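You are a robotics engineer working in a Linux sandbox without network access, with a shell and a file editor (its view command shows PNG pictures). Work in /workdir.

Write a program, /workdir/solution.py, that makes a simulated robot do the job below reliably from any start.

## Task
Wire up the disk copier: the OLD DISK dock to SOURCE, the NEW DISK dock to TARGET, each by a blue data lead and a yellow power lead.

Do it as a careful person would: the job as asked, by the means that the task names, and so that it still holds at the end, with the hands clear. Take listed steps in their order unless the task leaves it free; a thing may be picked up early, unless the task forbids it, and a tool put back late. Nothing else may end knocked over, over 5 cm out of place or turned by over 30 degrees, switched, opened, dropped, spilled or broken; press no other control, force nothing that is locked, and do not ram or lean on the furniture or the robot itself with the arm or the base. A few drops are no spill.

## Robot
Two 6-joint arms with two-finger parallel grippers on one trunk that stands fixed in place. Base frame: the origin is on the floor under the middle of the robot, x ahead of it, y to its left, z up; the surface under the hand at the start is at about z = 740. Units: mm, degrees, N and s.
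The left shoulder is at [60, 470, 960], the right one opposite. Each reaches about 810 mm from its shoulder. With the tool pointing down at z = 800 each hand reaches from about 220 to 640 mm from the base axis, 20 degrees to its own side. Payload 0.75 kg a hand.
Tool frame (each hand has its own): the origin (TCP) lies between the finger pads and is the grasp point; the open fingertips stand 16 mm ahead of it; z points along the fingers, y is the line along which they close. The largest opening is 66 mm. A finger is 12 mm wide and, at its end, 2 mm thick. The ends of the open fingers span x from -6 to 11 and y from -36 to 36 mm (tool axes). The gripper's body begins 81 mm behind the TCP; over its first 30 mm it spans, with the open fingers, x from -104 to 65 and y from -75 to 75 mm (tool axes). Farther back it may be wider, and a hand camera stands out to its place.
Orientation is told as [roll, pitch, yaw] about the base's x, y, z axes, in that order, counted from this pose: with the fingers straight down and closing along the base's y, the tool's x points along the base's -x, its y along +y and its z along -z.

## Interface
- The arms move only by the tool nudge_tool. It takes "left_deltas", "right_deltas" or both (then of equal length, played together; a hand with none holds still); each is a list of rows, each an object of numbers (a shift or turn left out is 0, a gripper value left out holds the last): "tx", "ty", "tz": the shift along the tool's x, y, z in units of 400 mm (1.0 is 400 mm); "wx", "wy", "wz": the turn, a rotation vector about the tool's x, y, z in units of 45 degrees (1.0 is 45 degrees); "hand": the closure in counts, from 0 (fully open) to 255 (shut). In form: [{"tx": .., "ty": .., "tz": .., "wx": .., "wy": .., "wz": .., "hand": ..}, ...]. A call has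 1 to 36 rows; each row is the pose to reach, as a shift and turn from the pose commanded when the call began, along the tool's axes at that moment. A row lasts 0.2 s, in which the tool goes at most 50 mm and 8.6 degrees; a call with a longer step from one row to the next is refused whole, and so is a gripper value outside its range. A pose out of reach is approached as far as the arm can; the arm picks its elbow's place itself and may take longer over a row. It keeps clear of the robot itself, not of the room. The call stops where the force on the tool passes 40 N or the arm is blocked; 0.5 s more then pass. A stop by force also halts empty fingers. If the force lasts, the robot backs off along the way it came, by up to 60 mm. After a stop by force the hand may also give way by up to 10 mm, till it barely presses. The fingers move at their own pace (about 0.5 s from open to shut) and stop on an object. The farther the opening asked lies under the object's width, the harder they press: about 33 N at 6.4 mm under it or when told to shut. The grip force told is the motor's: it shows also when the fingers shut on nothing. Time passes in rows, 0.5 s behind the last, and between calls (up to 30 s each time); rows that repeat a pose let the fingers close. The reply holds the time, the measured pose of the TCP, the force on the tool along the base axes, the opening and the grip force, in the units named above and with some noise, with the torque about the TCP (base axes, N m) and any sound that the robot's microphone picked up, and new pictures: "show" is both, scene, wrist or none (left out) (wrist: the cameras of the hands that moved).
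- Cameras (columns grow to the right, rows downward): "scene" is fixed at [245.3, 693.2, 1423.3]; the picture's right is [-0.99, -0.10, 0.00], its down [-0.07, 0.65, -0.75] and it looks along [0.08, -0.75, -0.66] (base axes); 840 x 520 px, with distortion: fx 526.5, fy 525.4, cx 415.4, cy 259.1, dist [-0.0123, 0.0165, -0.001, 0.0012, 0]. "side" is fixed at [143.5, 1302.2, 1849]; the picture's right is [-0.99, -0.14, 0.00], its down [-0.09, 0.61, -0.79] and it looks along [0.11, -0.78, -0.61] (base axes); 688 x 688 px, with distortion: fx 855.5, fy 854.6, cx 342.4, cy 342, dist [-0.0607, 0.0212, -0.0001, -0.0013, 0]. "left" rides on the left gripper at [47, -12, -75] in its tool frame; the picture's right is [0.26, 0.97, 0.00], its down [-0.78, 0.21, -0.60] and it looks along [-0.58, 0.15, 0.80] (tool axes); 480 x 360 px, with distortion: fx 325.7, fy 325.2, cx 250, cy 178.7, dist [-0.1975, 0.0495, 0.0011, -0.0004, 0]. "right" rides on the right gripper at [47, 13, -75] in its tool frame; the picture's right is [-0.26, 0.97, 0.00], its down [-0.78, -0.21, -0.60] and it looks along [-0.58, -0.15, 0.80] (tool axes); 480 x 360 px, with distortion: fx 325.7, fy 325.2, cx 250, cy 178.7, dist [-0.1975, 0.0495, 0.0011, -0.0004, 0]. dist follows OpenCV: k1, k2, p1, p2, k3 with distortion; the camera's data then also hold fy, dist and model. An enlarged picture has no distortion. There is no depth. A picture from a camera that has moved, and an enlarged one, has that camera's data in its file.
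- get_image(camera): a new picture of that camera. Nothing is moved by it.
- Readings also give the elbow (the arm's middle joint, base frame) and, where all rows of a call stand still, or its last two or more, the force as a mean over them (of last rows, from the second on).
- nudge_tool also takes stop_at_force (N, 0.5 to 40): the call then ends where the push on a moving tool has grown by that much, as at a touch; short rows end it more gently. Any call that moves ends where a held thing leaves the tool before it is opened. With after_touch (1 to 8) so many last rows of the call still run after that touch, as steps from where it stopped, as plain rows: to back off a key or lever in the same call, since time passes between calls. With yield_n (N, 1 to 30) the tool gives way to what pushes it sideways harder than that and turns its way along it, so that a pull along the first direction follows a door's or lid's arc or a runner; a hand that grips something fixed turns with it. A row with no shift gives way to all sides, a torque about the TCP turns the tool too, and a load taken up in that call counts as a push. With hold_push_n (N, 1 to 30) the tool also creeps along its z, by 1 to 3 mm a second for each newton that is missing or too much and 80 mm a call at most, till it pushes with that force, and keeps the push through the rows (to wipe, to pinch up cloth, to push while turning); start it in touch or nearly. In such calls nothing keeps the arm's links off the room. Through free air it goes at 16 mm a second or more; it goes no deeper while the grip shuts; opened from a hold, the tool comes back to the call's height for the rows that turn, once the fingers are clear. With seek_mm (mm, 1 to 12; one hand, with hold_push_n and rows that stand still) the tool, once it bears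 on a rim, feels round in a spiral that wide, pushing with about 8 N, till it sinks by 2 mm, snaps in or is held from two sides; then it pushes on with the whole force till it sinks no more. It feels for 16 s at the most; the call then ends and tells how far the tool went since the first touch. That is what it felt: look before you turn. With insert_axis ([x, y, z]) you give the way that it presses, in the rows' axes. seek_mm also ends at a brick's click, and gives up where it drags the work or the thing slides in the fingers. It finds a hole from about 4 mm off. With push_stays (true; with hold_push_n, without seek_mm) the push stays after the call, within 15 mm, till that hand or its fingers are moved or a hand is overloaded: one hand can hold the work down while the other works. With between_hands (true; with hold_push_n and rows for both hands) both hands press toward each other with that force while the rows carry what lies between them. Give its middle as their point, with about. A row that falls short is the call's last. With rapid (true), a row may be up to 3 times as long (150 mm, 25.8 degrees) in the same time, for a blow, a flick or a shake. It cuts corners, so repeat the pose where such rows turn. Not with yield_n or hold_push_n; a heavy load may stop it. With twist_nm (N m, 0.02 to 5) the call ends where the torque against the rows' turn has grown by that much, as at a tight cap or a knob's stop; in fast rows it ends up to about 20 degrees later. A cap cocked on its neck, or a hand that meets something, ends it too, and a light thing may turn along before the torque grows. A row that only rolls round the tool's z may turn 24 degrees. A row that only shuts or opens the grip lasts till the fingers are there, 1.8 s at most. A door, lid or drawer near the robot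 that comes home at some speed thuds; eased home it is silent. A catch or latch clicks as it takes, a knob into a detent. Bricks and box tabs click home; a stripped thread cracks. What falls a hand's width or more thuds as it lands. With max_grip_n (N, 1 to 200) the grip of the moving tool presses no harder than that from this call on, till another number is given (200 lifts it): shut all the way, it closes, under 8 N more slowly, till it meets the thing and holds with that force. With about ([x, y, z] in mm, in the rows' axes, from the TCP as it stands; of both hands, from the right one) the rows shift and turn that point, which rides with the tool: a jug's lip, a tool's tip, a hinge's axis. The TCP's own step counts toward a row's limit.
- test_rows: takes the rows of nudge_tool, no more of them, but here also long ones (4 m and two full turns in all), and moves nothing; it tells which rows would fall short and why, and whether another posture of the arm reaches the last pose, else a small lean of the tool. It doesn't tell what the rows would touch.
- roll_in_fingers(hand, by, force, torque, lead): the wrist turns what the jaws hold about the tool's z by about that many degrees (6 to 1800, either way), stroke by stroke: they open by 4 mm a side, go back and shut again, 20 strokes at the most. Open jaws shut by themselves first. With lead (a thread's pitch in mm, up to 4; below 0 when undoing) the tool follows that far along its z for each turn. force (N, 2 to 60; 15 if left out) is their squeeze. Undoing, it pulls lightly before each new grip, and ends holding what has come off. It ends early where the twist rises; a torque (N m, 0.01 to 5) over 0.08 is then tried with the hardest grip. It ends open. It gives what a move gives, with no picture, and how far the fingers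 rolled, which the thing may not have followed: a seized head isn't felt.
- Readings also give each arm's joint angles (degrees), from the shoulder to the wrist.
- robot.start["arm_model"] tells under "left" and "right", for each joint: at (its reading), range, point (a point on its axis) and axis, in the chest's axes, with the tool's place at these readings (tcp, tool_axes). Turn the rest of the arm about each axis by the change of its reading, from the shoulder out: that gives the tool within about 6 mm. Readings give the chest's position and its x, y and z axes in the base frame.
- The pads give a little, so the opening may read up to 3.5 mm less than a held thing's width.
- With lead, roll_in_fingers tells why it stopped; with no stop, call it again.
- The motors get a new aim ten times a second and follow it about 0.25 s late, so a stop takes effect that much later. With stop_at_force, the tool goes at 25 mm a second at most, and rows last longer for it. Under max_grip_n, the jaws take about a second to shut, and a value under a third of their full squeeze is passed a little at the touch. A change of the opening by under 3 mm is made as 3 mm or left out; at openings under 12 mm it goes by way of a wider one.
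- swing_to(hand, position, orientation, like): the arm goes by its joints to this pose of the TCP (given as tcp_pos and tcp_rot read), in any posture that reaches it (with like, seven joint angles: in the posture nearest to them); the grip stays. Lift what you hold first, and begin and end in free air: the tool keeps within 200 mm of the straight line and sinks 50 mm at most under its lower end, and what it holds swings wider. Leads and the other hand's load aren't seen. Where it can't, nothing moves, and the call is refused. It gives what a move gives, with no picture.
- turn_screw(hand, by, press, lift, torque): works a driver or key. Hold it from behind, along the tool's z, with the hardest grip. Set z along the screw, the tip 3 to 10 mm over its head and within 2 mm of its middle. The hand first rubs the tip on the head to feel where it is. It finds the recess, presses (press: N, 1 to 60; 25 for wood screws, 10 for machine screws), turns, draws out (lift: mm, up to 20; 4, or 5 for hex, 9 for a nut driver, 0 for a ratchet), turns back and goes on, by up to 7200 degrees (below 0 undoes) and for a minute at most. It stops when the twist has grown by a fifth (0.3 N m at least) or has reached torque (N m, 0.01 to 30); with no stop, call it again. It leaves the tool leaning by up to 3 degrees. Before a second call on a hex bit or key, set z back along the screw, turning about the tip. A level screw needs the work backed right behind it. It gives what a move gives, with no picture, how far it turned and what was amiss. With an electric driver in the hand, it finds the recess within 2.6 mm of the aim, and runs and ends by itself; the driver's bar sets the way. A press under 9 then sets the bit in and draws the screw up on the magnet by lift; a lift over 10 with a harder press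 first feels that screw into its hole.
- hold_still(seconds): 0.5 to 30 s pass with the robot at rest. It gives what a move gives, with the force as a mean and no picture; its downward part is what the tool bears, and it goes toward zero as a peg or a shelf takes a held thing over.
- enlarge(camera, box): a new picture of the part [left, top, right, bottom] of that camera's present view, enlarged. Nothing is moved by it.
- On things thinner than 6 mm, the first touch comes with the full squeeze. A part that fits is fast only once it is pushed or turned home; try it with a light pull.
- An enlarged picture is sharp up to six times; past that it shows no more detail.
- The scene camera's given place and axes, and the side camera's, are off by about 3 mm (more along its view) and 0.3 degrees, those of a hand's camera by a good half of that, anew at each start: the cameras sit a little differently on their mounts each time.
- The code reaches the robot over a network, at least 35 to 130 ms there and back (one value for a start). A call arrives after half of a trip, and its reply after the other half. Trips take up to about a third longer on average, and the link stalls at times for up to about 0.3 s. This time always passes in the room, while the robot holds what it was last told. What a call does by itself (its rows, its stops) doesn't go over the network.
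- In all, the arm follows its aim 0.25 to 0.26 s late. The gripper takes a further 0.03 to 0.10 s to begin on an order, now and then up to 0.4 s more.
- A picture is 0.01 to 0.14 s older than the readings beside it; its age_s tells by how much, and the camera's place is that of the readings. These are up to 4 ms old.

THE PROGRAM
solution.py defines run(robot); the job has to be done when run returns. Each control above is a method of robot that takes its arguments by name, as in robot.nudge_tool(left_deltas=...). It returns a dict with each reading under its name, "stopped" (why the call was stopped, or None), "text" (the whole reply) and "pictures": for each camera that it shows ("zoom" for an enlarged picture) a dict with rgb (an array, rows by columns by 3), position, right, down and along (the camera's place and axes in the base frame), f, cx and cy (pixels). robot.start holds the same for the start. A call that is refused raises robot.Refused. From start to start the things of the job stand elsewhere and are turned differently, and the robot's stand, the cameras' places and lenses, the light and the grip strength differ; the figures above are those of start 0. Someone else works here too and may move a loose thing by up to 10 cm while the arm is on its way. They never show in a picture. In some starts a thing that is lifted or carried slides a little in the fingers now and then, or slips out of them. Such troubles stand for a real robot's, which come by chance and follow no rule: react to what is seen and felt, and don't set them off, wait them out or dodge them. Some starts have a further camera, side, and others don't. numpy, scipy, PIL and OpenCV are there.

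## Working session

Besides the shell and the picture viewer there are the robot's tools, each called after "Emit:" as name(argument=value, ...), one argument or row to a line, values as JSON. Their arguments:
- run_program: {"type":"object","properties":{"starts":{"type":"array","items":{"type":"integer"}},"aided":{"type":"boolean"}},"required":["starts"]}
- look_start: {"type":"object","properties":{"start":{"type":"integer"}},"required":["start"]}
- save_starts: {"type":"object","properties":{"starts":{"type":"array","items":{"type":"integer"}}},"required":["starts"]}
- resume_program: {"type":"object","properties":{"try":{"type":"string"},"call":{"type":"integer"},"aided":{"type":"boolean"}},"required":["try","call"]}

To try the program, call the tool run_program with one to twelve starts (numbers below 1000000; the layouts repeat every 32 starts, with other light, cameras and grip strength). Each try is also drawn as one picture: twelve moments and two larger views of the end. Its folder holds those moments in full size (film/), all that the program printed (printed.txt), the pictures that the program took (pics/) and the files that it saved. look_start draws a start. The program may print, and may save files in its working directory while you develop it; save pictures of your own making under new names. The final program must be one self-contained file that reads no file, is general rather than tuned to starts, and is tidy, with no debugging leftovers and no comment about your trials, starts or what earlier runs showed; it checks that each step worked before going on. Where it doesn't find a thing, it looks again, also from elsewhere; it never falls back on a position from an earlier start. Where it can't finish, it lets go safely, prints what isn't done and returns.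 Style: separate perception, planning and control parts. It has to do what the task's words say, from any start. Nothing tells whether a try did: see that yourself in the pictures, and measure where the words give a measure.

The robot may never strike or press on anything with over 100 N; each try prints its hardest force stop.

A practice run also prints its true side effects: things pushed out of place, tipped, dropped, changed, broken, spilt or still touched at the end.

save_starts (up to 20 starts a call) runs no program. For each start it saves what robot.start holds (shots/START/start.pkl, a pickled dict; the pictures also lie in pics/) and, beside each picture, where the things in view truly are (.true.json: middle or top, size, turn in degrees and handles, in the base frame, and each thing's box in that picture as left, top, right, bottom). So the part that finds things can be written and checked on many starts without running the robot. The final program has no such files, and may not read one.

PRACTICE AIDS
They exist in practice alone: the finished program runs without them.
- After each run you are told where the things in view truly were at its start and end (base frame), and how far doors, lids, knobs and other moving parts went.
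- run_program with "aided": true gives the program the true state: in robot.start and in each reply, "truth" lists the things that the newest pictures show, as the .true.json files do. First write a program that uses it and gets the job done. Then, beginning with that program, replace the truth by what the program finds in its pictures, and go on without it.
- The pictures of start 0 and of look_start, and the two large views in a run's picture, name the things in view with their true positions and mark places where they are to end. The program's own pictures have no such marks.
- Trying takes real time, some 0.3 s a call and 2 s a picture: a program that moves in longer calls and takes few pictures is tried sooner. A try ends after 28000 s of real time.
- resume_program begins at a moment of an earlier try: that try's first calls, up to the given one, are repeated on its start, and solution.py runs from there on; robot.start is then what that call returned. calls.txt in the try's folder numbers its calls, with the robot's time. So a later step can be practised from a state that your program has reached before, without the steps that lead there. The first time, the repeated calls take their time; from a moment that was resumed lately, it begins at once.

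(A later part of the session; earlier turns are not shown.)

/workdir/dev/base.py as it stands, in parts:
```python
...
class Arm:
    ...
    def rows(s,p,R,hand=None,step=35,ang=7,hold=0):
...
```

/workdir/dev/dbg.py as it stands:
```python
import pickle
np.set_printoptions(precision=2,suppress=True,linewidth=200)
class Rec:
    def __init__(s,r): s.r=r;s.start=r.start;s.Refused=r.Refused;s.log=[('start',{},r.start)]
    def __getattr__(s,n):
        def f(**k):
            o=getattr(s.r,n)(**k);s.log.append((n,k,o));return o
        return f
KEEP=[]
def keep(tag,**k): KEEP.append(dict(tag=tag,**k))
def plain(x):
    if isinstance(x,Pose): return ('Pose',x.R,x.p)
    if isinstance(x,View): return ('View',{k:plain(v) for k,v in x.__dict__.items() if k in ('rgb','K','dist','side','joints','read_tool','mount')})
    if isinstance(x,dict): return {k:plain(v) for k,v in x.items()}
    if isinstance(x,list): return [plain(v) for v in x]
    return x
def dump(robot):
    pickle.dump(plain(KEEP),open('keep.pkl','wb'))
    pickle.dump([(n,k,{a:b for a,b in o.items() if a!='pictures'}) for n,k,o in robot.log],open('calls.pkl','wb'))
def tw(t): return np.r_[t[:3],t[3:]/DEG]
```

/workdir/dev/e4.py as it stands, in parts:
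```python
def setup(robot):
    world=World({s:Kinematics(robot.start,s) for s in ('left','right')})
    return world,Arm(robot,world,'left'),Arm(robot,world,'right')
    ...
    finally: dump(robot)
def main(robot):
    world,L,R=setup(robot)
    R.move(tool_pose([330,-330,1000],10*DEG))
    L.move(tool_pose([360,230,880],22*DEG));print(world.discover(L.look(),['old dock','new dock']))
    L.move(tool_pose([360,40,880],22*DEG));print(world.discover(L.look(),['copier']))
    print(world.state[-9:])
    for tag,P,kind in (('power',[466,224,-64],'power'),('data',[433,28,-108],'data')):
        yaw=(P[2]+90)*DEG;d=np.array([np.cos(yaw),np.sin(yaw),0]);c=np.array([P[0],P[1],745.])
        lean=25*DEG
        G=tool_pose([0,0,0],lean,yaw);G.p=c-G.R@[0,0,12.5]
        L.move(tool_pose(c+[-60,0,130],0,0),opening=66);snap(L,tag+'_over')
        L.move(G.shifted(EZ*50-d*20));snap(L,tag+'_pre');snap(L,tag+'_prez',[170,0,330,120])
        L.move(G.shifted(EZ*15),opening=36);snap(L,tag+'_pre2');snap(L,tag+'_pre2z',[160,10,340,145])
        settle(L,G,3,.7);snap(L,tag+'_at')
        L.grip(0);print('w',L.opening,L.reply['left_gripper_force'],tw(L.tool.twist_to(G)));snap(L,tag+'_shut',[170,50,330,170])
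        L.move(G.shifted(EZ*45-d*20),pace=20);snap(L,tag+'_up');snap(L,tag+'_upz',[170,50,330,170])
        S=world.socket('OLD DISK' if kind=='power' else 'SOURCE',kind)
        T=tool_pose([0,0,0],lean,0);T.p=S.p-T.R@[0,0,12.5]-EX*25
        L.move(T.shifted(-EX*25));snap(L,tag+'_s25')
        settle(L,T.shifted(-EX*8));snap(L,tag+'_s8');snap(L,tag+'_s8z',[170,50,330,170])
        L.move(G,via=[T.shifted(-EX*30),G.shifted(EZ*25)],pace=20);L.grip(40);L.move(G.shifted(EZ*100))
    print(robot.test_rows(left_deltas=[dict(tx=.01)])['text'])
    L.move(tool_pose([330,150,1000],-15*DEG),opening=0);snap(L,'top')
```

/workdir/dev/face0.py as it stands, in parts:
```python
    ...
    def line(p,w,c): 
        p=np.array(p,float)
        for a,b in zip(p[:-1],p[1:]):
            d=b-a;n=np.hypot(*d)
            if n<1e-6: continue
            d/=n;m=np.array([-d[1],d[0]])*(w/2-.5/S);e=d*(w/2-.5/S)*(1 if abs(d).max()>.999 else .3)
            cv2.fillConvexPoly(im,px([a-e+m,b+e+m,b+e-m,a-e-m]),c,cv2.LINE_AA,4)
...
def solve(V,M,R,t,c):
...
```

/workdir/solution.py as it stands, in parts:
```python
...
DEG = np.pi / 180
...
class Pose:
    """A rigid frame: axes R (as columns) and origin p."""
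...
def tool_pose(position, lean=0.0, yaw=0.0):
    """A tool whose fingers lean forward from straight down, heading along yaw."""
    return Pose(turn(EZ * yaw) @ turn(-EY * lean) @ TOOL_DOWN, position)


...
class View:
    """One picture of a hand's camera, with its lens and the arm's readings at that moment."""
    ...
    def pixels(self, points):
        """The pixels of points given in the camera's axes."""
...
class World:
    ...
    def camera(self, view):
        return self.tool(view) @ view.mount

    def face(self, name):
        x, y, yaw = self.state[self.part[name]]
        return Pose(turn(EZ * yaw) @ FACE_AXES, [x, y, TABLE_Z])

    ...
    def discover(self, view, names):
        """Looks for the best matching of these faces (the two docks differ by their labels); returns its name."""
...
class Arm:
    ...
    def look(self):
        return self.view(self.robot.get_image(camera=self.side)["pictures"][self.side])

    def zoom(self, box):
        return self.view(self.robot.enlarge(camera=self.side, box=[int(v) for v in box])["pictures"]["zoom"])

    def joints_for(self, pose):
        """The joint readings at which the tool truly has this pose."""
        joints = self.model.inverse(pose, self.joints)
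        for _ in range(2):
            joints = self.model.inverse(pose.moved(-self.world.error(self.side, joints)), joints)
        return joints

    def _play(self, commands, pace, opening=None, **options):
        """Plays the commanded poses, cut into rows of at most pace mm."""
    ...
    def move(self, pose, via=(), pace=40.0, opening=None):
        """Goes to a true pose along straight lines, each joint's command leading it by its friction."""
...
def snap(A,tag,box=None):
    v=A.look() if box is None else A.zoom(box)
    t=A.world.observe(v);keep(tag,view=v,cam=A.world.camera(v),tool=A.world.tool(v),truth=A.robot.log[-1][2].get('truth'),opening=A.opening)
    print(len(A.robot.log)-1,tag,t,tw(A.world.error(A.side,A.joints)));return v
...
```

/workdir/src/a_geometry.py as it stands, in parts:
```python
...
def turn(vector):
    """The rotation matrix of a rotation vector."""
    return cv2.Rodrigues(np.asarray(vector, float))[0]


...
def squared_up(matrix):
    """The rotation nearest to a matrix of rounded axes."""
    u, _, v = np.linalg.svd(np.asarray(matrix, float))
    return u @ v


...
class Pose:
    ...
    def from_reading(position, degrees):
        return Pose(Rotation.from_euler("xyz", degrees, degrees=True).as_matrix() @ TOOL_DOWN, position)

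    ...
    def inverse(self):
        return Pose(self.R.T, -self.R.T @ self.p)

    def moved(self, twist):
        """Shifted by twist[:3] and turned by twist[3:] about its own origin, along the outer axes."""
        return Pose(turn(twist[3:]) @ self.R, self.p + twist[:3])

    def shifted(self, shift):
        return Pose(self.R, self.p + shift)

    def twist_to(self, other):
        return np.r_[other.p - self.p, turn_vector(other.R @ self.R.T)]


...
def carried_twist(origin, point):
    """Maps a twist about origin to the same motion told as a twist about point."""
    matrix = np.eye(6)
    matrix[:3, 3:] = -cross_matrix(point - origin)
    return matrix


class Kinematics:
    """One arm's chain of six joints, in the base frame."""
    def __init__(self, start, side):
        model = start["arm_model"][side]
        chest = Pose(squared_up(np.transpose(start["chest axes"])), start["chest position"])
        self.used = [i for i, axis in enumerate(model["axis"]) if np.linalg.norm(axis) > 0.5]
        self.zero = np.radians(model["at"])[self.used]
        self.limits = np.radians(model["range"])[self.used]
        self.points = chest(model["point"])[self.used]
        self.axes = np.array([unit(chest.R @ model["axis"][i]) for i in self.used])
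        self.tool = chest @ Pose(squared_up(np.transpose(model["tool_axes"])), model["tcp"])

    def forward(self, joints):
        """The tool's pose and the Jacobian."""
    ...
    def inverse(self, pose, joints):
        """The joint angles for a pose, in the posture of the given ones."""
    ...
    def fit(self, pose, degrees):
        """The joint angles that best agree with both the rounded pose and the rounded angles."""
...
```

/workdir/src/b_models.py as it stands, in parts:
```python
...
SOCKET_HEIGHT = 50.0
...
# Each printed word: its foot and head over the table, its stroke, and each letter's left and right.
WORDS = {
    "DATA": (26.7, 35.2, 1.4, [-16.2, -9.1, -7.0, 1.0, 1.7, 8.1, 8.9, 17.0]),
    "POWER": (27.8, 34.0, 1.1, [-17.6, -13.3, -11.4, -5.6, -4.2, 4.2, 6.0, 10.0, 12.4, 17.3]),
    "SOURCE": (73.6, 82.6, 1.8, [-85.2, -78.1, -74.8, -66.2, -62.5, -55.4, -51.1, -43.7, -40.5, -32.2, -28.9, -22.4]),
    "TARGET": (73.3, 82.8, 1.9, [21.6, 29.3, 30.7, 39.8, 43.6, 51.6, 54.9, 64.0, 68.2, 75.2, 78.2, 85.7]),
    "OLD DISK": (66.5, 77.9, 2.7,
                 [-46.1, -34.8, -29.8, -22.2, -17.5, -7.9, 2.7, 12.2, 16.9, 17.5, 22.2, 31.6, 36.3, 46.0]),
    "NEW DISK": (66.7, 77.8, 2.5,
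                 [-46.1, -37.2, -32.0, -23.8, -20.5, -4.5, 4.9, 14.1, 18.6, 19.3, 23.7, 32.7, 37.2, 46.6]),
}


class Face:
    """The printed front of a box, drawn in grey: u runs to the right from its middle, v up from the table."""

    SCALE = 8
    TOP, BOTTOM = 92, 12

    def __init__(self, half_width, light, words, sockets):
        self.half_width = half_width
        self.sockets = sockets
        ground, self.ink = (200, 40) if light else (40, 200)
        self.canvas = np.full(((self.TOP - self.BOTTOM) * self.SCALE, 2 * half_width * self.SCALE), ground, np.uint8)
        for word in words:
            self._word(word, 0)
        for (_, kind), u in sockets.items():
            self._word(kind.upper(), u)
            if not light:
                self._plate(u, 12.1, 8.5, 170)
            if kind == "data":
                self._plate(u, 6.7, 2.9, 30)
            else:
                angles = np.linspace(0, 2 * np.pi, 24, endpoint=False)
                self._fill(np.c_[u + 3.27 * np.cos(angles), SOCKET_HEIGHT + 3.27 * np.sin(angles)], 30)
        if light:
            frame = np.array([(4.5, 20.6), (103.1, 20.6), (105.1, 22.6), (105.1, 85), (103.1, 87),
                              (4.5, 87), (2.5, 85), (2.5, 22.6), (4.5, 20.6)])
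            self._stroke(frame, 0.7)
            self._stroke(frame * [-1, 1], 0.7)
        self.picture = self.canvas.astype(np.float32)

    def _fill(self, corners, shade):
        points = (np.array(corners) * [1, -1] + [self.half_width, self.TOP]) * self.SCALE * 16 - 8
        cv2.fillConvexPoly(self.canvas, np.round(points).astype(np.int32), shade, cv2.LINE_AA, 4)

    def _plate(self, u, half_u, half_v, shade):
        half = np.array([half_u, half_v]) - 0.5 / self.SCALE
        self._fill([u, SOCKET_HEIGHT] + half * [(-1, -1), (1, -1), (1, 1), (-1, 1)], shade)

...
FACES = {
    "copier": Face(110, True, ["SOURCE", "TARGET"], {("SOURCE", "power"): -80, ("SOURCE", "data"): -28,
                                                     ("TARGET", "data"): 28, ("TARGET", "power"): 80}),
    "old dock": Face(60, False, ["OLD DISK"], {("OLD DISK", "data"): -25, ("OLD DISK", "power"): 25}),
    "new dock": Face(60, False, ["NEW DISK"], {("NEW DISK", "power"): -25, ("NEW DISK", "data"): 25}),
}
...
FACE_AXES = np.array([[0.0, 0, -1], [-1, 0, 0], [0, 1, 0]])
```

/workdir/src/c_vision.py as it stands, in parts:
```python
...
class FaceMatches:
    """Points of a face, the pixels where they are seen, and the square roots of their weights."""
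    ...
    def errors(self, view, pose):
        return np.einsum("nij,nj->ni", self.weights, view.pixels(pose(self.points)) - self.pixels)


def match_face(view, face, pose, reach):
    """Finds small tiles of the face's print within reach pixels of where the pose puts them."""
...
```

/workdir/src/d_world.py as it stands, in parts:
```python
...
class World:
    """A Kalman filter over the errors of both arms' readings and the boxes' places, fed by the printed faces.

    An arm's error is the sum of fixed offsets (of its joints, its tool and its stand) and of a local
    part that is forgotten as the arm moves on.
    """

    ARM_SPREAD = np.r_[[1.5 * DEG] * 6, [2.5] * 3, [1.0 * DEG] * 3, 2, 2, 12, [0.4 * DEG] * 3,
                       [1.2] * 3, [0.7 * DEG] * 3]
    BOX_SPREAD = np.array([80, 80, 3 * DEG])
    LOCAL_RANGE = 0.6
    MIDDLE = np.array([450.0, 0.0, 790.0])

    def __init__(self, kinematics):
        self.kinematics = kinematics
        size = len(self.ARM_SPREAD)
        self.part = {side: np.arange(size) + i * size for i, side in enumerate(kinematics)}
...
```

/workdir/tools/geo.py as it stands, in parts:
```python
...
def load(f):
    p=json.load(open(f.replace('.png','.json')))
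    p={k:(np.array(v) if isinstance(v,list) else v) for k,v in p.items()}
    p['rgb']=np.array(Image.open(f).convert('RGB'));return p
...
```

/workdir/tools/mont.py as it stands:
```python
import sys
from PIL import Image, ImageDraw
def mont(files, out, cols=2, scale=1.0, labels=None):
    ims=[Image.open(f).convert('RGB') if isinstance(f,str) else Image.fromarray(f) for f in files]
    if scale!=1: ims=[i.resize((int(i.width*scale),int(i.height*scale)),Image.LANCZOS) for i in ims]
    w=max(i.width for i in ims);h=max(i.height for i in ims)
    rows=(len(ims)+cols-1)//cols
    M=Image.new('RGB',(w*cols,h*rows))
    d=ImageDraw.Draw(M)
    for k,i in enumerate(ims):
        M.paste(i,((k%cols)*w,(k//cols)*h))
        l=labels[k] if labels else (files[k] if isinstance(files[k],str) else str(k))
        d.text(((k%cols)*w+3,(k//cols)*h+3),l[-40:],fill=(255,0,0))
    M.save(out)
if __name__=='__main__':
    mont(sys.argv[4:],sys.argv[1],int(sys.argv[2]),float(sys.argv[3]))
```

```bash
cd /workdir
cat > tools/kp.py <<'EOF'
import sys,pickle,glob,warnings;sys.path[:0]=['/workdir/tools'];warnings.simplefilter('ignore')
from mont import mont
exec(''.join(open(f).read() for f in sorted(glob.glob('/workdir/src/*.py'))))
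np.set_printoptions(precision=2,suppress=True,linewidth=200)
def tw(t): return np.r_[t[:3],t[3:]/DEG]
def unplain(x):
    if isinstance(x,tuple) and len(x) and isinstance(x[0],str) and x[0]=='Pose': return Pose(x[1],x[2])
    if isinstance(x,tuple) and len(x) and isinstance(x[0],str) and x[0]=='View':
        d=unplain(x[1]);K=d['K']
        return View(dict(rgb=d['rgb'],f=K[0,0],fy=K[1,1],cx=K[0,2],cy=K[1,2],dist=d['dist']),d['side'],d['joints'],d['read_tool'],d['mount'])
    if isinstance(x,dict): return {k:unplain(v) for k,v in x.items()}
    if isinstance(x,list): return [unplain(v) for v in x]
    return x
def kload(run): return unplain(pickle.load(open(f'/workdir/runs/{run}/keep.pkl','rb')))
EOF
python3 - <<'EOF'
import sys;sys.path.insert(0,'tools')
from kp import *
K=kload('006_start0');K=[k for k in K if k['tag'].split('_')[-1] in('over','pre2z','at','upz','s25','s8','s8z','top') and k['tag']!='data_over' and k['tag']!='data_s25' and k['tag']!='data_at']
mont([k['view'].rgb for k in K],'view/a.png',4,1,[k['tag'] for k in K])
EOF
```

```text
(no output)
```

View /workdir/view/a.png

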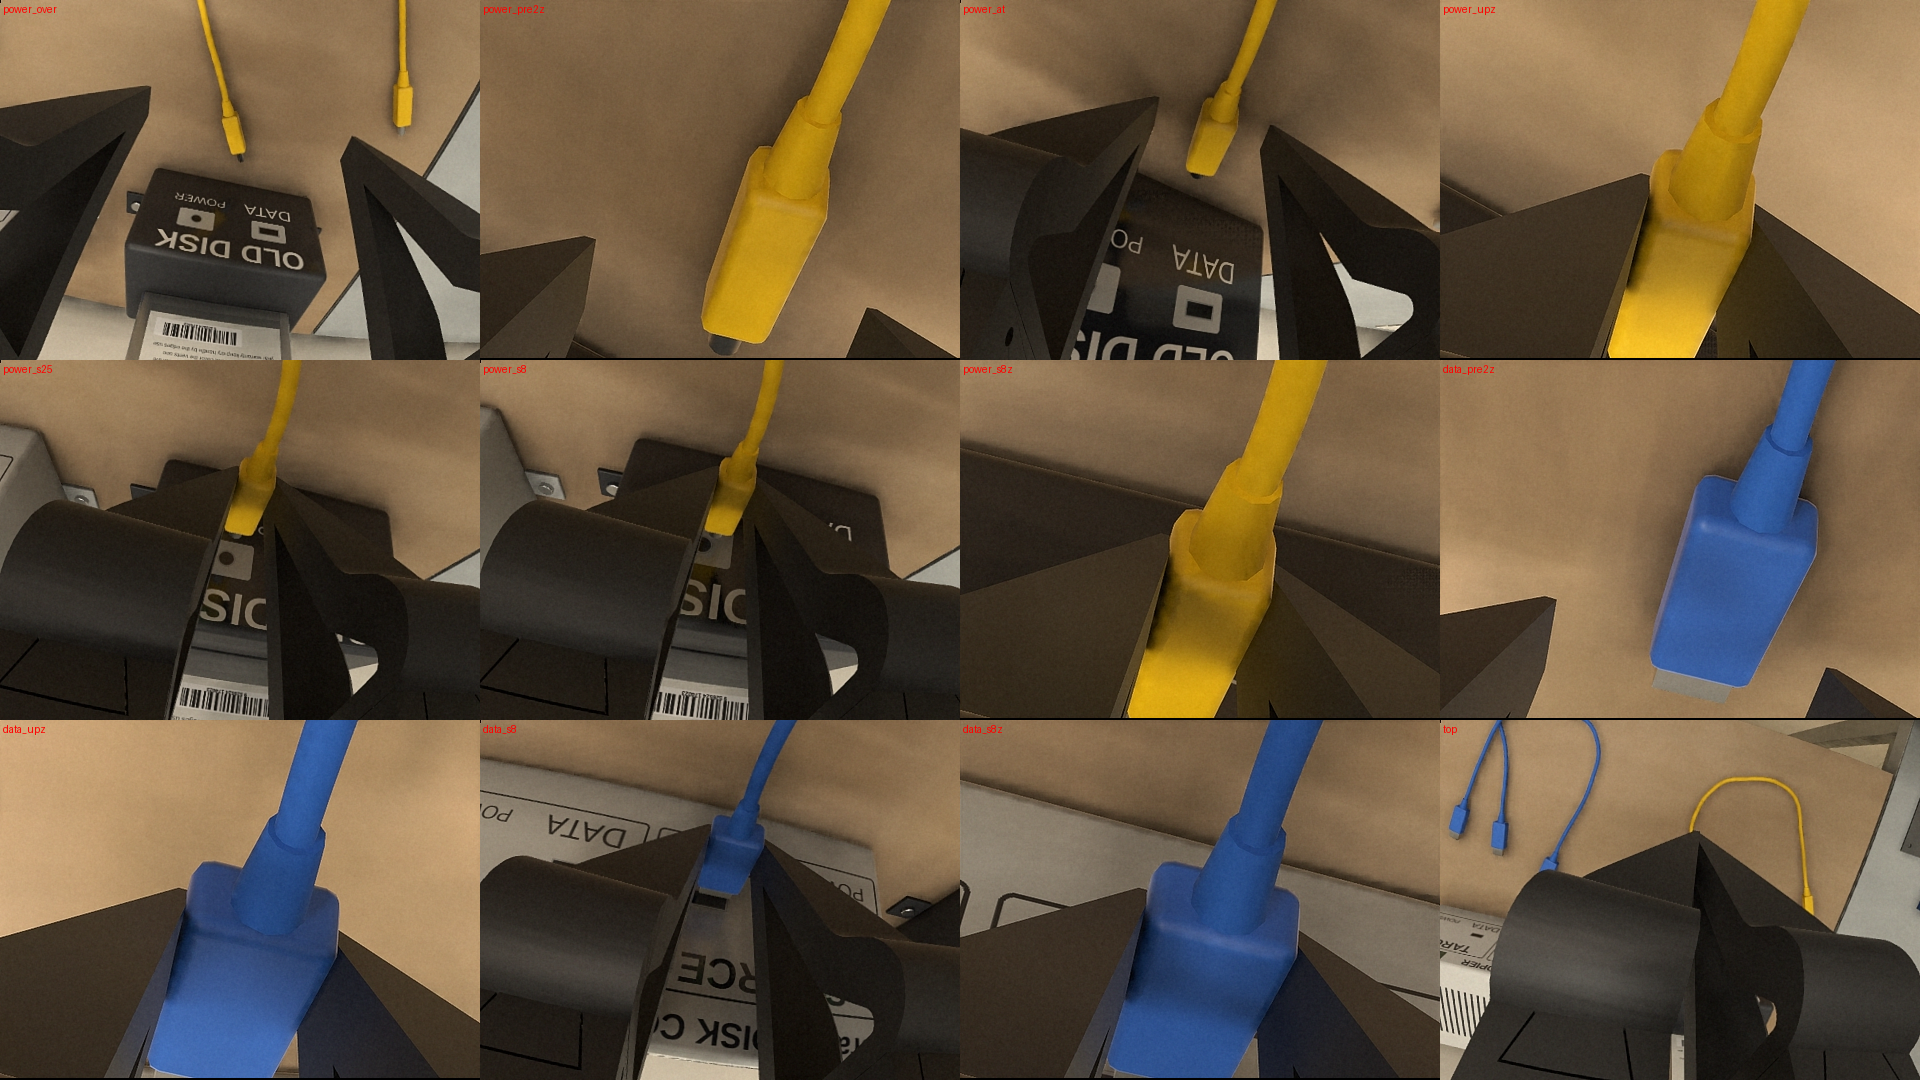

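```bash
cd /workdir; cat > dev/an6.py <<'EOF'
import sys,pickle;sys.path[:0]=['tools','dev']
from kp import *
NM={'copier':'copier','OLD':'old dock','NEW':'new dock'}
res=pickle.load(open('dev/track1.pkl','rb'));out=[];Ls={}
for r in res:
    if r[0] not in Ls: Ls[r[0]]=pickle.load(open(f'runs/{r[0]}/log.pkl','rb'))
    L=Ls[r[0]];st=L[0][4];tag,s,p,R,o=L[r[1]]
    if tag.startswith('step'): continue
    K=Kinematics(st,s);cp=lambda p:Pose(squared_up(np.transpose([p[k] for k in ("right","down","along")])),p['position'])
    rt=Pose.from_reading(o[s+'_tcp_pos'],o[s+'_tcp_rot']);cam=cp(o['pictures'][s])
    ms=[Pose.from_reading(l[4][s+'_tcp_pos'],l[4][s+'_tcp_rot']).inverse()@cp(l[4]['pictures'][s]) for l in L if s in l[4].get('pictures',{})]
    mount=Pose(squared_up(np.mean([m.R for m in ms],0)),np.mean([m.p for m in ms],0))
    rt=cam@mount.inverse()
    V=View(o['pictures'][s],s,K.fit(rt,o[s+'_joint angles']),rt,mount);pose=Pose(r[3],r[4]);n=NM[r[2]]
    M=match_face(V,FACES[n],pose,2);V.rgb=V.grey=None
    out.append((r[0],s,n,V.__dict__|dict(read_tool=(rt.R,rt.p),mount=(mount.R,mount.p)),(pose.R,pose.p),M.__dict__,st['arm_model']))
pickle.dump(out,open('dev/ba.pkl','wb'))
EOF
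cat > dev/an7.py <<'EOF'
import sys,pickle;sys.path[:0]=['tools','dev']
from kp import *
D=pickle.load(open('dev/ba.pkl','rb'))
def group(n,X):
    u,v=X[:2];c=n=='copier'
    if c and (abs(u)<7 or abs(u)>101 or v<23.5 or v>85): return 'c_frame'
    if v>62: return 'c_title' if c else 'd_title'
    if v<39: return 'c_word' if c else 'd_word'
    return 'c_hole' if c else 'd_plate'
GR=['c_frame','c_title','c_word','c_hole','d_title','d_word','d_plate'];VM=dict(zip(GR,[50,78,31,50,72,31,50]))
def basis(K,q,use):
    tool,J=K.forward(q);B=[J*DEG];S=np.r_[1,1,1,DEG,DEG,DEG]
    if 't' in use: B.append(np.kron(np.eye(2),tool.R)*S)
    if 'w' in use: B.append(carried_twist(World.MIDDLE,tool.p)*S)
    if 'g' in use:
        fr=Pose();P=[];A=[]
        for pt,ax,an in zip(K.points,K.axes,q-K.zero):
            P.append(fr(pt));A.append(fr.R@ax);R=turn(ax*an);fr=fr@Pose(R,pt-R@pt)
        pts=[(P[1]+P[2])/2,(P[2]+P[4])/2,tool([-15,0,-110])];m=[.8,.8,.9];lo=[1,2,5]
        tau=np.array([sum(mm*np.cross(x-P[j],[0,0,-9.81])@A[j]/1000 for x,mm,l in zip(pts,m,lo) if l>=j) for j in range(6)])
        B.append((J*tau)[:,1:5]*DEG)
    if 's' in use: B.append(J*(q-np.radians([50,25,90,-30,45,70]))*DEG)
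    return np.hstack(B)
for use,sp,sr in (('',.1,.05),('t',.1,.05),('tw',.1,.05),('tg',.1,.05),('twg',.1,.05),('twgs',.1,.05)):
    runs=sorted({d[0] for d in D});rows=[];nb=None
    for run,s,n,vd,pose,M,am in D:
        V=View.__new__(View);V.__dict__=vd;pose=Pose(*pose);M=FaceMatches(**M);rt=Pose(*vd['read_tool']);mount=Pose(*vd['mount'])
        K=Kinematics({'arm_model':am,'chest axes':np.eye(3),'chest position':[0,0,960]},s);B=basis(K,vd['joints'],use);nb=B.shape[1]
        N=len(runs)*(2*nb+9)+5*len(GR);e=M.errors(V,pose);w=1/(1+(e**2).sum(1)/.3)/.4
        Jp=np.stack([(M.errors(V,pose.moved(t*1e-4))-e)/1e-4 for t in np.eye(6)],-1)
        JX=np.stack([(M.errors(V,pose.shifted(pose.R@t*1e-3))-e)/1e-3 for t in np.eye(3)],-1)
        A=np.zeros((len(e),2,N+6));A[:,:,N:]=Jp
        for i,X in enumerate(M.points):
            g=group(n,X);k=N-5*len(GR)+5*GR.index(g)
            A[i,:,k:k+3]=JX[i];A[i,:,k+3]=JX[i,:,0]*X[0]/100;A[i,:,k+4]=JX[i,:,1]*(X[1]-VM[g])/100
        A=(A*w[:,None,None]).reshape(-1,N+6);y=-(e*w[:,None]).ravel()
        F=Pose(FACE_AXES,[510,{'copier':-10,'old dock':235,'new dock':-255}[n],740]);cam=F@pose.inverse();tool=cam@mount.inverse()
        C=np.zeros((6,N+6));o=runs.index(run)*(2*nb+9);k=o+(0 if s=='left' else nb);C[:,k:k+nb]=B
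        T=carried_twist(F.p,tool.p);k=o+2*nb+3*list(FACES).index(n);C[:,k:k+3]=-T[:,[0,1,5]]*[1,1,DEG]
        C[:,N:]=T@np.kron(np.eye(2),cam.R);ww=1/np.r_[[sp]*3,[sr*DEG]*3]
        z=rt.twist_to(tool);A=np.vstack([A,C*ww[:,None]]);y=np.r_[y,z*ww];H=A.T@A;g=A.T@y
        rows.append((H,g,C,z))
    Hs=np.zeros((N,N));gs=np.zeros(N)
    for H,g,C,z in rows:
        X=H[:N,N:]@np.linalg.inv(H[N:,N:]);Hs+=H[:N,:N]-X@H[N:,:N];gs+=g[:N]-X@g[N:]
    lam=np.ones(N)*.01;k=N-5*len(GR);lam[k:]=1;lam[[k+15,k+16,k+18,k+2,k+27,k+30,k+31]]=1e6
    x=np.linalg.solve(Hs+np.diag(lam),gs);E=[]
    for H,g,C,z in rows:
        d=np.linalg.solve(H[N:,N:],g[N:]-H[N:,:N]@x);E.append(tw(z-C@np.r_[x,d]))
    print(use,np.std(E,0))
    if use=='twg':
        for g,r in zip(GR,x[k:].reshape(-1,5)): print('   ',g,r)
        for r in range(len(runs)):
            o=r*(2*nb+9);print(x[o:o+nb],'\n',x[o+nb:o+2*nb],'\n',x[o+2*nb:o+2*nb+9])
EOF
python3 dev/an6.py; python3 dev/an7.py
```

```text
 [0.07 0.18 0.13 0.04 0.06 0.08]
t [0.05 0.06 0.06 0.02 0.03 0.03]
tw [0.04 0.05 0.05 0.01 0.03 0.02]
tg [0.04 0.06 0.06 0.01 0.03 0.03]
twg [0.04 0.05 0.05 0.01 0.03 0.02]
    c_frame [ 0.05 -0.25 -0.    0.22  0.27]
    c_title [-0.19 -0.18  0.01  0.15 -0.17]
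    c_word [-0.01 -0.26 -0.05 -0.03  0.31]
    c_hole [0.   0.   0.36 0.   0.48]
    d_title [-0.15 -0.02  0.02 -0.53 -0.37]
    d_word [-0.07 -0.25 -0.   -0.2   0.67]
    d_plate [ 0.   -0.    0.15 -0.22  0.73]
[ 0.62  0.61 -0.27 -1.44  0.   -0.76  1.66 -0.11 -1.88 -0.02 -0.21  0.76  0.34 -0.51 -0.8   0.01 -0.08  0.03 -0.03  0.03  0.16  0.  ] 
 [-0.13 -0.02  0.07 -0.15  1.18  1.23 -1.68 -1.82  2.68 -0.15 -0.17  1.23  1.82  2.14 -1.69 -0.01 -0.23  0.19  0.01 -0.   -0.04 -0.04] 
 [-0.89 -0.45  0.05 -0.67 -0.69  0.01 -0.6  -0.49  0.1 ]
[ 0.07 -0.33  0.39 -1.48  1.67 -0.75 -0.56  0.5  -0.53 -0.03 -0.01  0.75  2.47 -2.89 -4.64  0.19  0.28 -0.67  0.   -0.01  0.01 -0.08] 
 [ 0.08 -0.03 -0.12 -0.4   0.91 -0.3  -0.58 -1.01  0.36 -0.18  0.05 -0.3   0.95  1.18 -3.19 -0.01 -0.04 -0.19  0.    0.02  0.   -0.01] 
 [-0.96  0.57 -0.24 -0.54  0.51 -0.35 -1.92  0.62 -0.19]
twgs [0.03 0.05 0.05 0.01 0.02 0.02]
```

```bash
cd /workdir
python3 - <<'EOF'
import re
s=open('src/b_models.py').read()
new='''WORDS = {
    "DATA": (26.4, 35.0, 1.4, [-16.2, -9.1, -7.1, 1.0, 1.6, 8.1, 8.9, 17.0]),
    "POWER": (27.5, 33.7, 1.1, [-17.6, -13.3, -11.4, -5.6, -4.2, 4.2, 5.9, 9.9, 12.4, 17.3]),
    "SOURCE": (73.4, 82.4, 1.8, [-85.5, -78.4, -75.1, -66.5, -62.8, -55.7, -51.4, -43.9, -40.7, -32.5, -29.2, -22.6]),
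    "TARGET": (73.1, 82.6, 1.9, [21.5, 29.2, 30.6, 39.7, 43.4, 51.4, 54.8, 64.0, 68.1, 75.1, 78.1, 85.6]),
    "OLD DISK": (66.5, 77.9, 2.7,
                 [-46.0, -34.8, -29.8, -22.2, -17.5, -8.0, 2.5, 12.0, 16.6, 17.3, 21.9, 31.2, 36.0, 45.6]),
    "NEW DISK": (66.7, 77.7, 2.5,
                 [-46.0, -37.2, -31.9, -23.8, -20.5, -4.6, 4.7, 13.8, 18.4, 19.0, 23.5, 32.4, 36.9, 46.2]),
}
'''
s=re.sub(r'WORDS = \{.*?\n\}\n',new,s,flags=re.S)
s=s.replace('''                self._plate(u, 12.1, 8.5, 170)''','''                self._plate(u, SOCKET_HEIGHT, 12.05, 8.55, 170)''')
s=s.replace('self._plate(u, 6.7, 2.9, 30)','self._plate(u, self.HOLE_V, 6.7, 2.9, 30)').replace('SOCKET_HEIGHT + 3.27','self.HOLE_V + 3.27')
s=s.replace('def _plate(self, u, half_u','def _plate(self, u, v, half_u').replace('self._fill([u, SOCKET_HEIGHT] + half','self._fill([u, v] + half')
s=s.replace('''    TOP, BOTTOM = 92, 12
''','''    TOP, BOTTOM = 92, 12
    # A socket's mouth stands a little proud of the print, so from above it looks lower than it is.
    HOLE_V = SOCKET_HEIGHT - 0.2
''')
s=re.sub(r'frame = np.array\(.*?\]\)\n','''frame = np.array([(4.5, 20.3), (103.3, 20.3), (105.3, 22.3), (105.3, 84.8), (103.3, 86.8),
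                              (4.5, 86.8), (2.5, 84.8), (2.5, 22.3), (4.5, 20.3)])
''',s,flags=re.S)
open('src/b_models.py','w').write(s)
s=open('src/d_world.py').read()
s=s.replace('''2, 2, 12, [0.4 * DEG] * 3,
                       [1.2] * 3, [0.7 * DEG] * 3]''','''1, 1, 2, [0.2 * DEG] * 3,
                       [0.3] * 3, [0.12 * DEG] * 3]''')
open('src/d_world.py','w').write(s)
EOF
python3 - <<'EOF'
s=open('/workdir/dev/e4.py').read()
open('/workdir/dev/common.py','w').write(s[:s.index('def main')])
EOF
cat > dev/e5.py <<'EOF'
def main(robot):
    world,L,R=setup(robot)
    R.move(tool_pose([330,-330,1000],10*DEG))
    def cmd(tag,qs):
        L._play([L.model.forward(q)[0] for q in qs],45);keep(tag,qc=qs[-1],q=L.joints,F=L.force,t=L.reply['clock'])
    T=tool_pose([440,120,830],25*DEG);L.move(T);q0=L.joints_for(T)
    ramp=np.r_[np.arange(0,1.61,.1),np.arange(1.5,-2.01,-.1),np.arange(-1.9,.01,.1)]
    for j in ([0,3],[1,5],[2],[4]):
        for a in ramp*(1 if j[0] in(1,2) else .6):
            q=q0.copy();q[j]+=a*DEG;cmd('ramp%d'%j[0],[q])
    rng=np.random.default_rng(0);band=np.array([.28,.9,.7,.25,.35,.4])*DEG
    for k in range(12):
        q=q0+rng.normal(0,.4,6)*DEG
        cmd('dither',[q+band*a*(-1)**(i//2) for i,a in enumerate(np.linspace(1.6,.3,18))]+[q])
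    for k in range(6): cmd('still',[q]*5)
    for k in range(10):
        q=q0+rng.normal(0,.4,6)*DEG
        cmd('back',[q+band*3]*3+[q+band*a for a in np.linspace(2,0,6)])
EOF
cat src/*.py dev/dbg.py dev/common.py dev/e5.py > solution.py; python3 -c "import solution"
```

```text
(no output)
```

Emit:
run_program(
  starts=[0],
)

```text
start 0: the program ran to its end; ended at 330 s after 322 calls; force stops 0; side effects: none; picture: runs/007_start0/film.png
truly, at the start (base frame, mm): blue data lead middle [314.0, -1.0, 744.0]; blue data plug middle [433.0, 28.0, 745.0], turned -108.0 degrees; blue data plug middle [395.0, -88.0, 745.0], turned -103.0 degrees; blue data lead middle [310.0, -107.0, 743.0]; blue data plug middle [405.0, -36.0, 745.0], turned -92.0 degrees; blue data plug middle [422.0, -165.0, 745.0], turned -87.0 degrees; yellow power lead middle [345.0, 232.0, 743.0]; yellow power plug middle [414.0, 332.0, 745.0], turned -64.0 degrees; yellow power plug middle [466.0, 224.0, 745.0], turned -64.0 degrees; yellow power lead middle [248.0, -289.0, 742.0]; yellow power plug middle [331.0, -200.0, 745.0], turned -73.0 degrees; yellow power plug middle [366.0, -315.0, 745.0], turned -73.0 degrees
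truly, at the end (base frame, mm): blue data lead middle [314.0, -1.0, 744.0]; blue data plug middle [433.0, 28.0, 745.0], turned -108.0 degrees; blue data plug middle [395.0, -88.0, 745.0], turned -103.0 degrees; blue data lead middle [310.0, -107.0, 743.0]; blue data plug middle [405.0, -36.0, 745.0], turned -92.0 degrees; blue data plug middle [422.0, -165.0, 745.0], turned -87.0 degrees; yellow power lead middle [345.0, 232.0, 743.0]; yellow power plug middle [414.0, 332.0, 745.0], turned -64.0 degrees; yellow power plug middle [466.0, 224.0, 745.0], turned -64.0 degrees; yellow power lead middle [248.0, -289.0, 742.0]; yellow power plug middle [331.0, -200.0, 745.0], turned -73.0 degrees; yellow power plug middle [366.0, -315.0, 745.0], turned -73.0 degrees; cover screw middle [370.0, 515.0, 752.0], turned -90.0 degrees; cover screw middle [370.0, 545.0, 752.0], turned -90.0 degrees
```

```bash
cd /workdir; python3 -c "import matplotlib; print(matplotlib.__version__)"; cat > tools/plot.py <<'EOF'
import numpy as np,cv2
def plot(series,w=420,h=300,title=''):
    im=np.full((h,w,3),255,np.uint8);X=np.concatenate([s[0] for s in series]);Y=np.concatenate([s[1] for s in series])
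    x0,x1,y0,y1=X.min(),X.max()+1e-9,Y.min(),Y.max()+1e-9
    f=lambda x,y:(int(40+(x-x0)/(x1-x0)*(w-50)),int(h-20-(y-y0)/(y1-y0)*(h-40)))
    for a,b,ax in ((x0,x1,0),(y0,y1,1)):
        st=10**np.floor(np.log10((b-a)/2.5));st*= 5 if (b-a)/st>15 else 2 if (b-a)/st>8 else 1
        for v in np.arange(np.ceil(a/st)*st,b,st):
            p,q=(f(v,y0),f(v,y1)) if ax==0 else (f(x0,v),f(x1,v));cv2.line(im,p,q,(220,220,220))
            cv2.putText(im,'%g'%round(v,4),(p[0]-10,h-5) if ax==0 else (0,p[1]+3),0,.35,(0,0,0))
    for s,c in zip(series,[(200,0,0),(0,150,0),(0,0,220),(200,120,0),(150,0,150),(0,150,150)]*5):
        P=np.array([f(*p) for p in zip(*s)]);cv2.polylines(im,[P],False,c,1,cv2.LINE_AA)
        for p in P: cv2.circle(im,tuple(map(int,p)),2,c,-1)
    cv2.putText(im,title,(150,12),0,.45,(0,0,0));return im
EOF
python3 - <<'EOF'
import sys;sys.path.insert(0,'tools')
from kp import *;from plot import plot
K=kload('007_start0');ims=[]
for t,js in ((0,[0,3]),(1,[1,5]),(2,[2]),(4,[4])):
    S=[k for k in K if k['tag']=='ramp%d'%t];qc=np.degrees([k['qc'] for k in S]);q=np.degrees([k['q'] for k in S])
    for j in js: ims.append(plot([(qc[:,j]-qc[0,j],q[:,j]-qc[0,j])],title='j%d'%j))
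mont(ims,'view/a.png',3)
for k in K:
    if not k['tag'].startswith('ramp'): print(k['tag'],np.degrees(k['qc']-k['q']),k['t'])
EOF
```

```text
dither [ 0.02 -0.35  0.11 -0.06 -0.38 -0.09] 245.9
dither [-0.03 -0.19  0.16 -0.46 -0.31  0.23] 250.3
dither [ 0.04 -0.44 -0.03 -0.34 -0.14  0.08] 254.8
dither [ 0.09 -0.36  0.34 -0.42 -0.27  0.27] 259.2
dither [ 0.07 -0.42  0.32 -0.22 -0.31  0.3 ] 263.8
dither [ 0.12 -0.32  0.18 -0.14 -0.34  0.01] 268.4
dither [-0.03 -0.29  0.16 -0.3  -0.38  0.19] 272.9
dither [-0.01 -0.28  0.13 -0.21 -0.05  0.18] 277.3
dither [-0.02 -0.19  0.18 -0.14 -0.33 -0.05] 281.7
dither [-0.09 -0.33  0.13 -0.18  0.07  0.22] 286.2
dither [-0.05 -0.36  0.25 -0.36 -0.08  0.01] 290.6
dither [ 0.02 -0.17  0.24 -0.14 -0.2   0.19] 295.0
still [ 0.02 -0.15  0.24 -0.13 -0.31  0.19] 296.6
still [ 0.01 -0.16  0.25 -0.13 -0.3   0.19] 298.2
still [ 0.   -0.17  0.27 -0.13 -0.34  0.18] 299.8
still [-0.   -0.17  0.29 -0.13 -0.34  0.18] 301.4
still [-0.   -0.17  0.29 -0.13 -0.34  0.18] 303.1
still [-0.   -0.15  0.28 -0.13 -0.35  0.19] 304.6
back [-0.23 -1.07 -0.13 -0.32 -0.44 -0.05] 307.1
back [-0.39 -1.12 -0.25 -0.23 -0.35 -0.05] 309.7
back [-0.22 -1.19 -0.12 -0.35 -0.42  0.28] 312.1
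back [-0.29 -0.99 -0.32 -0.   -0.25 -0.22] 314.5
back [-0.24 -0.88 -0.35 -0.24 -0.22 -0.14] 316.9
back [-0.39 -1.06 -0.09 -0.07 -0.55 -0.16] 319.6
back [-0.23 -1.01 -0.24 -0.32 -0.46  0.16] 322.1
back [-0.24 -0.86 -0.39 -0.37 -0.02  0.18] 324.7
back [-0.34 -0.96 -0.27 -0.21 -0.19 -0.08] 327.1
back [-0.28 -1.17  0.   -0.39 -0.56 -0.08] 329.5Traceback (most recent call last):
  File "<string>", line 1, in <module>
    import matplotlib; print(matplotlib.__version__)
    ^^^^^^^^^^^^^^^^^
ModuleNotFoundError: No module named 'matplotlib'
```

View /workdir/view/a.png

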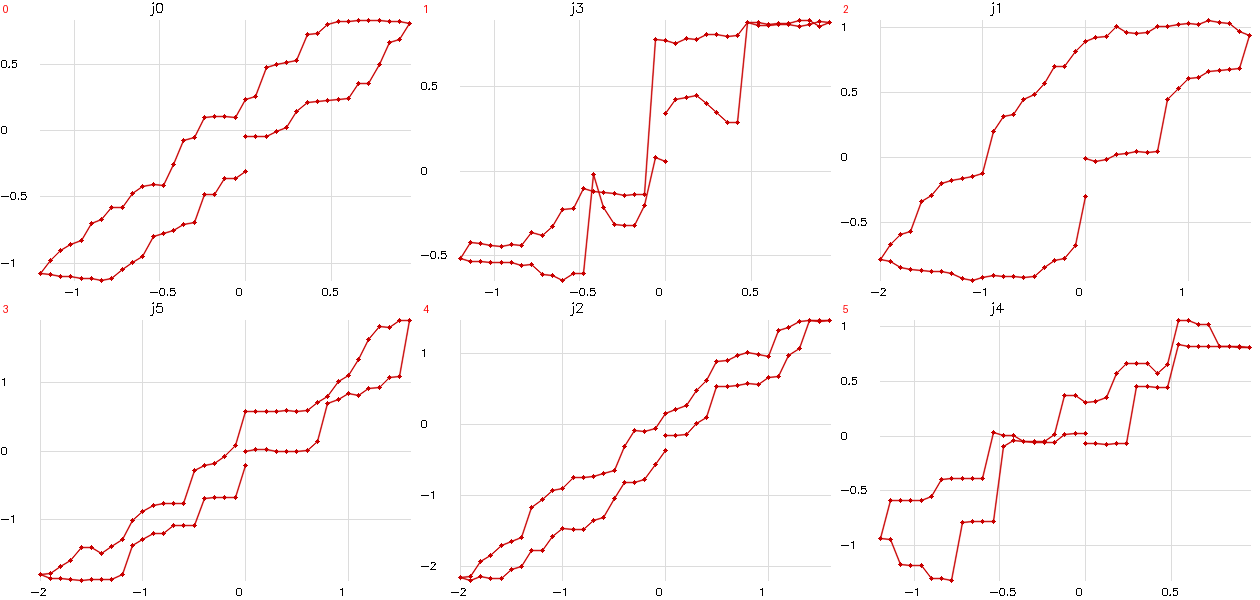

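```bash
cd /workdir
cat >> dev/common.py <<'EOF'
def survey(world,L,R,both=True):
    for A,B,sg in ((L,R,1),(R,L,-1))[:2 if both else 1]:
        B.move(tool_pose([330,-330*sg,1000],10*DEG))
        A.move(tool_pose([360,230*sg,880],22*DEG));print(world.discover(A.look(),['old dock','new dock']))
        A.move(tool_pose([360,40*sg,880],22*DEG));print(world.discover(A.look(),['copier']))
        d=world.face('old dock' if sg==1 else 'new dock').p;c=world.face('copier').p
        for p,lean,yaw in ((c+[-90,55*sg,60],28,-15*sg),(c+[-100,10*sg,110],12,20*sg),(d+[-80,0,60],25,15*sg),(d+[-90,30*sg,90],15,-25*sg)):
            A.move(tool_pose(p,lean*DEG,yaw*DEG));snap(A,'survey')
def zoom_at(A,tag,X,r):
    v=View(A.robot.start['pictures'][A.side],A.side,A.joints,A.read_tool,A.mount);c=A.world.camera(v).inverse()(X);u=v.pixels(c);h=max(30,r*325/np.linalg.norm(c))
    w=h*4/3;u=np.clip(u,[w,h],[480-w,360-h])
    v=A.zoom([u[0]-w,u[1]-h,u[0]+w,u[1]+h]);keep(tag,view=v,cam=A.world.camera(v),tool=A.world.tool(v),truth=A.robot.log[-1][2].get('truth'),opening=A.opening);return v
EOF
cat > dev/e6.py <<'EOF'
def main(robot):
    world,L,R=setup(robot)
    survey(world,L,R,False)
    for tag,P in (('power',[414,332,-64]),('data',[405,-36,-92])):
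        c=np.array([P[0],P[1],745.])
        for lean,yaw in ((25,0),(-25,0),(20,45),(20,-50),(-10,-85),(15,80)):
            T=tool_pose([0,0,0],lean*DEG,(P[2]+90+yaw)*DEG)
            cam=T@L.mount;T.p=c-cam(np.array([0,-.17,1])*150)
            L.move(T,via=[Pose(T.R,[T.p[0],T.p[1],860])]);zoom_at(L,tag,c,30)
        L.move(tool_pose([380,P[1]*.8+30,900]))
    for p,lean in (([330,230,1020],-20),([330,60,1020],-20),([380,230,1000],-10),([400,30,1000],-25)):
        L.move(tool_pose(p,lean*DEG));snap(L,'top')
EOF
cat src/*.py dev/dbg.py dev/common.py dev/e6.py > solution.py; python3 -c "import solution"
```

```text
(no output)
```

Emit:
run_program(
  starts=[0],
)

```text
start 0: the program ran to its end; ended at 73 s after 47 calls; force stops 0; side effects: none; picture: runs/008_start0/film.png
truly, at the start (base frame, mm): blue data lead middle [314.0, -1.0, 744.0]; blue data plug middle [433.0, 28.0, 745.0], turned -108.0 degrees; blue data plug middle [395.0, -88.0, 745.0], turned -103.0 degrees; blue data lead middle [310.0, -107.0, 743.0]; blue data plug middle [405.0, -36.0, 745.0], turned -92.0 degrees; blue data plug middle [422.0, -165.0, 745.0], turned -87.0 degrees; yellow power lead middle [345.0, 232.0, 743.0]; yellow power plug middle [414.0, 332.0, 745.0], turned -64.0 degrees; yellow power plug middle [466.0, 224.0, 745.0], turned -64.0 degrees; yellow power lead middle [248.0, -289.0, 742.0]; yellow power plug middle [331.0, -200.0, 745.0], turned -73.0 degrees; yellow power plug middle [366.0, -315.0, 745.0], turned -73.0 degrees
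truly, at the end (base frame, mm): blue data lead middle [314.0, -1.0, 744.0]; blue data plug middle [433.0, 28.0, 745.0], turned -108.0 degrees; blue data plug middle [395.0, -88.0, 745.0], turned -103.0 degrees; blue data lead middle [310.0, -107.0, 743.0]; blue data plug middle [405.0, -36.0, 745.0], turned -92.0 degrees; blue data plug middle [422.0, -165.0, 745.0], turned -87.0 degrees; yellow power lead middle [345.0, 232.0, 743.0]; yellow power plug middle [414.0, 332.0, 745.0], turned -64.0 degrees; yellow power plug middle [466.0, 224.0, 745.0], turned -64.0 degrees; yellow power lead middle [248.0, -289.0, 742.0]; yellow power plug middle [331.0, -200.0, 745.0], turned -73.0 degrees; yellow power plug middle [366.0, -315.0, 745.0], turned -73.0 degrees
old dock
copier
7 survey {'copier': 240} [ 0.67  1.   -1.52  1.53 -1.24 -2.52]
9 survey {'copier': 168} [ 1.43  1.77 -1.13  1.26 -1.25 -2.18]
11 survey {'old dock': 159} [-0.54 -0.88 -0.98  1.52 -0.5  -2.76]
13 survey {'old dock': 202} [-0.98  3.65 -1.82  1.45 -0.75 -2.65]
41 top {'old dock': 35} [ 1.67  4.26 -1.85  0.79 -1.01 -1.67]
43 top {'copier': 54, 'old dock': 27} [ 2.15  2.54 -2.47  0.53 -1.21 -1.26]
45 top {'old dock': 44} [ 1.28  4.33 -1.67  1.04 -0.97 -1.74]
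47 top {'copier': 59, 'old dock': 19} [ 2.41  3.01 -2.59  0.55 -1.14 -1.01]
```

```bash
cd /workdir; python3 - <<'EOF'
import sys;sys.path.insert(0,'tools')
from kp import *
K=kload('008_start0');K=[k for k in K if k['tag']!='survey']
mont([k['view'].rgb for k in K],'view/a.png',4,.85,[k['tag'] for k in K])
EOF
```

```text
(no output)
```

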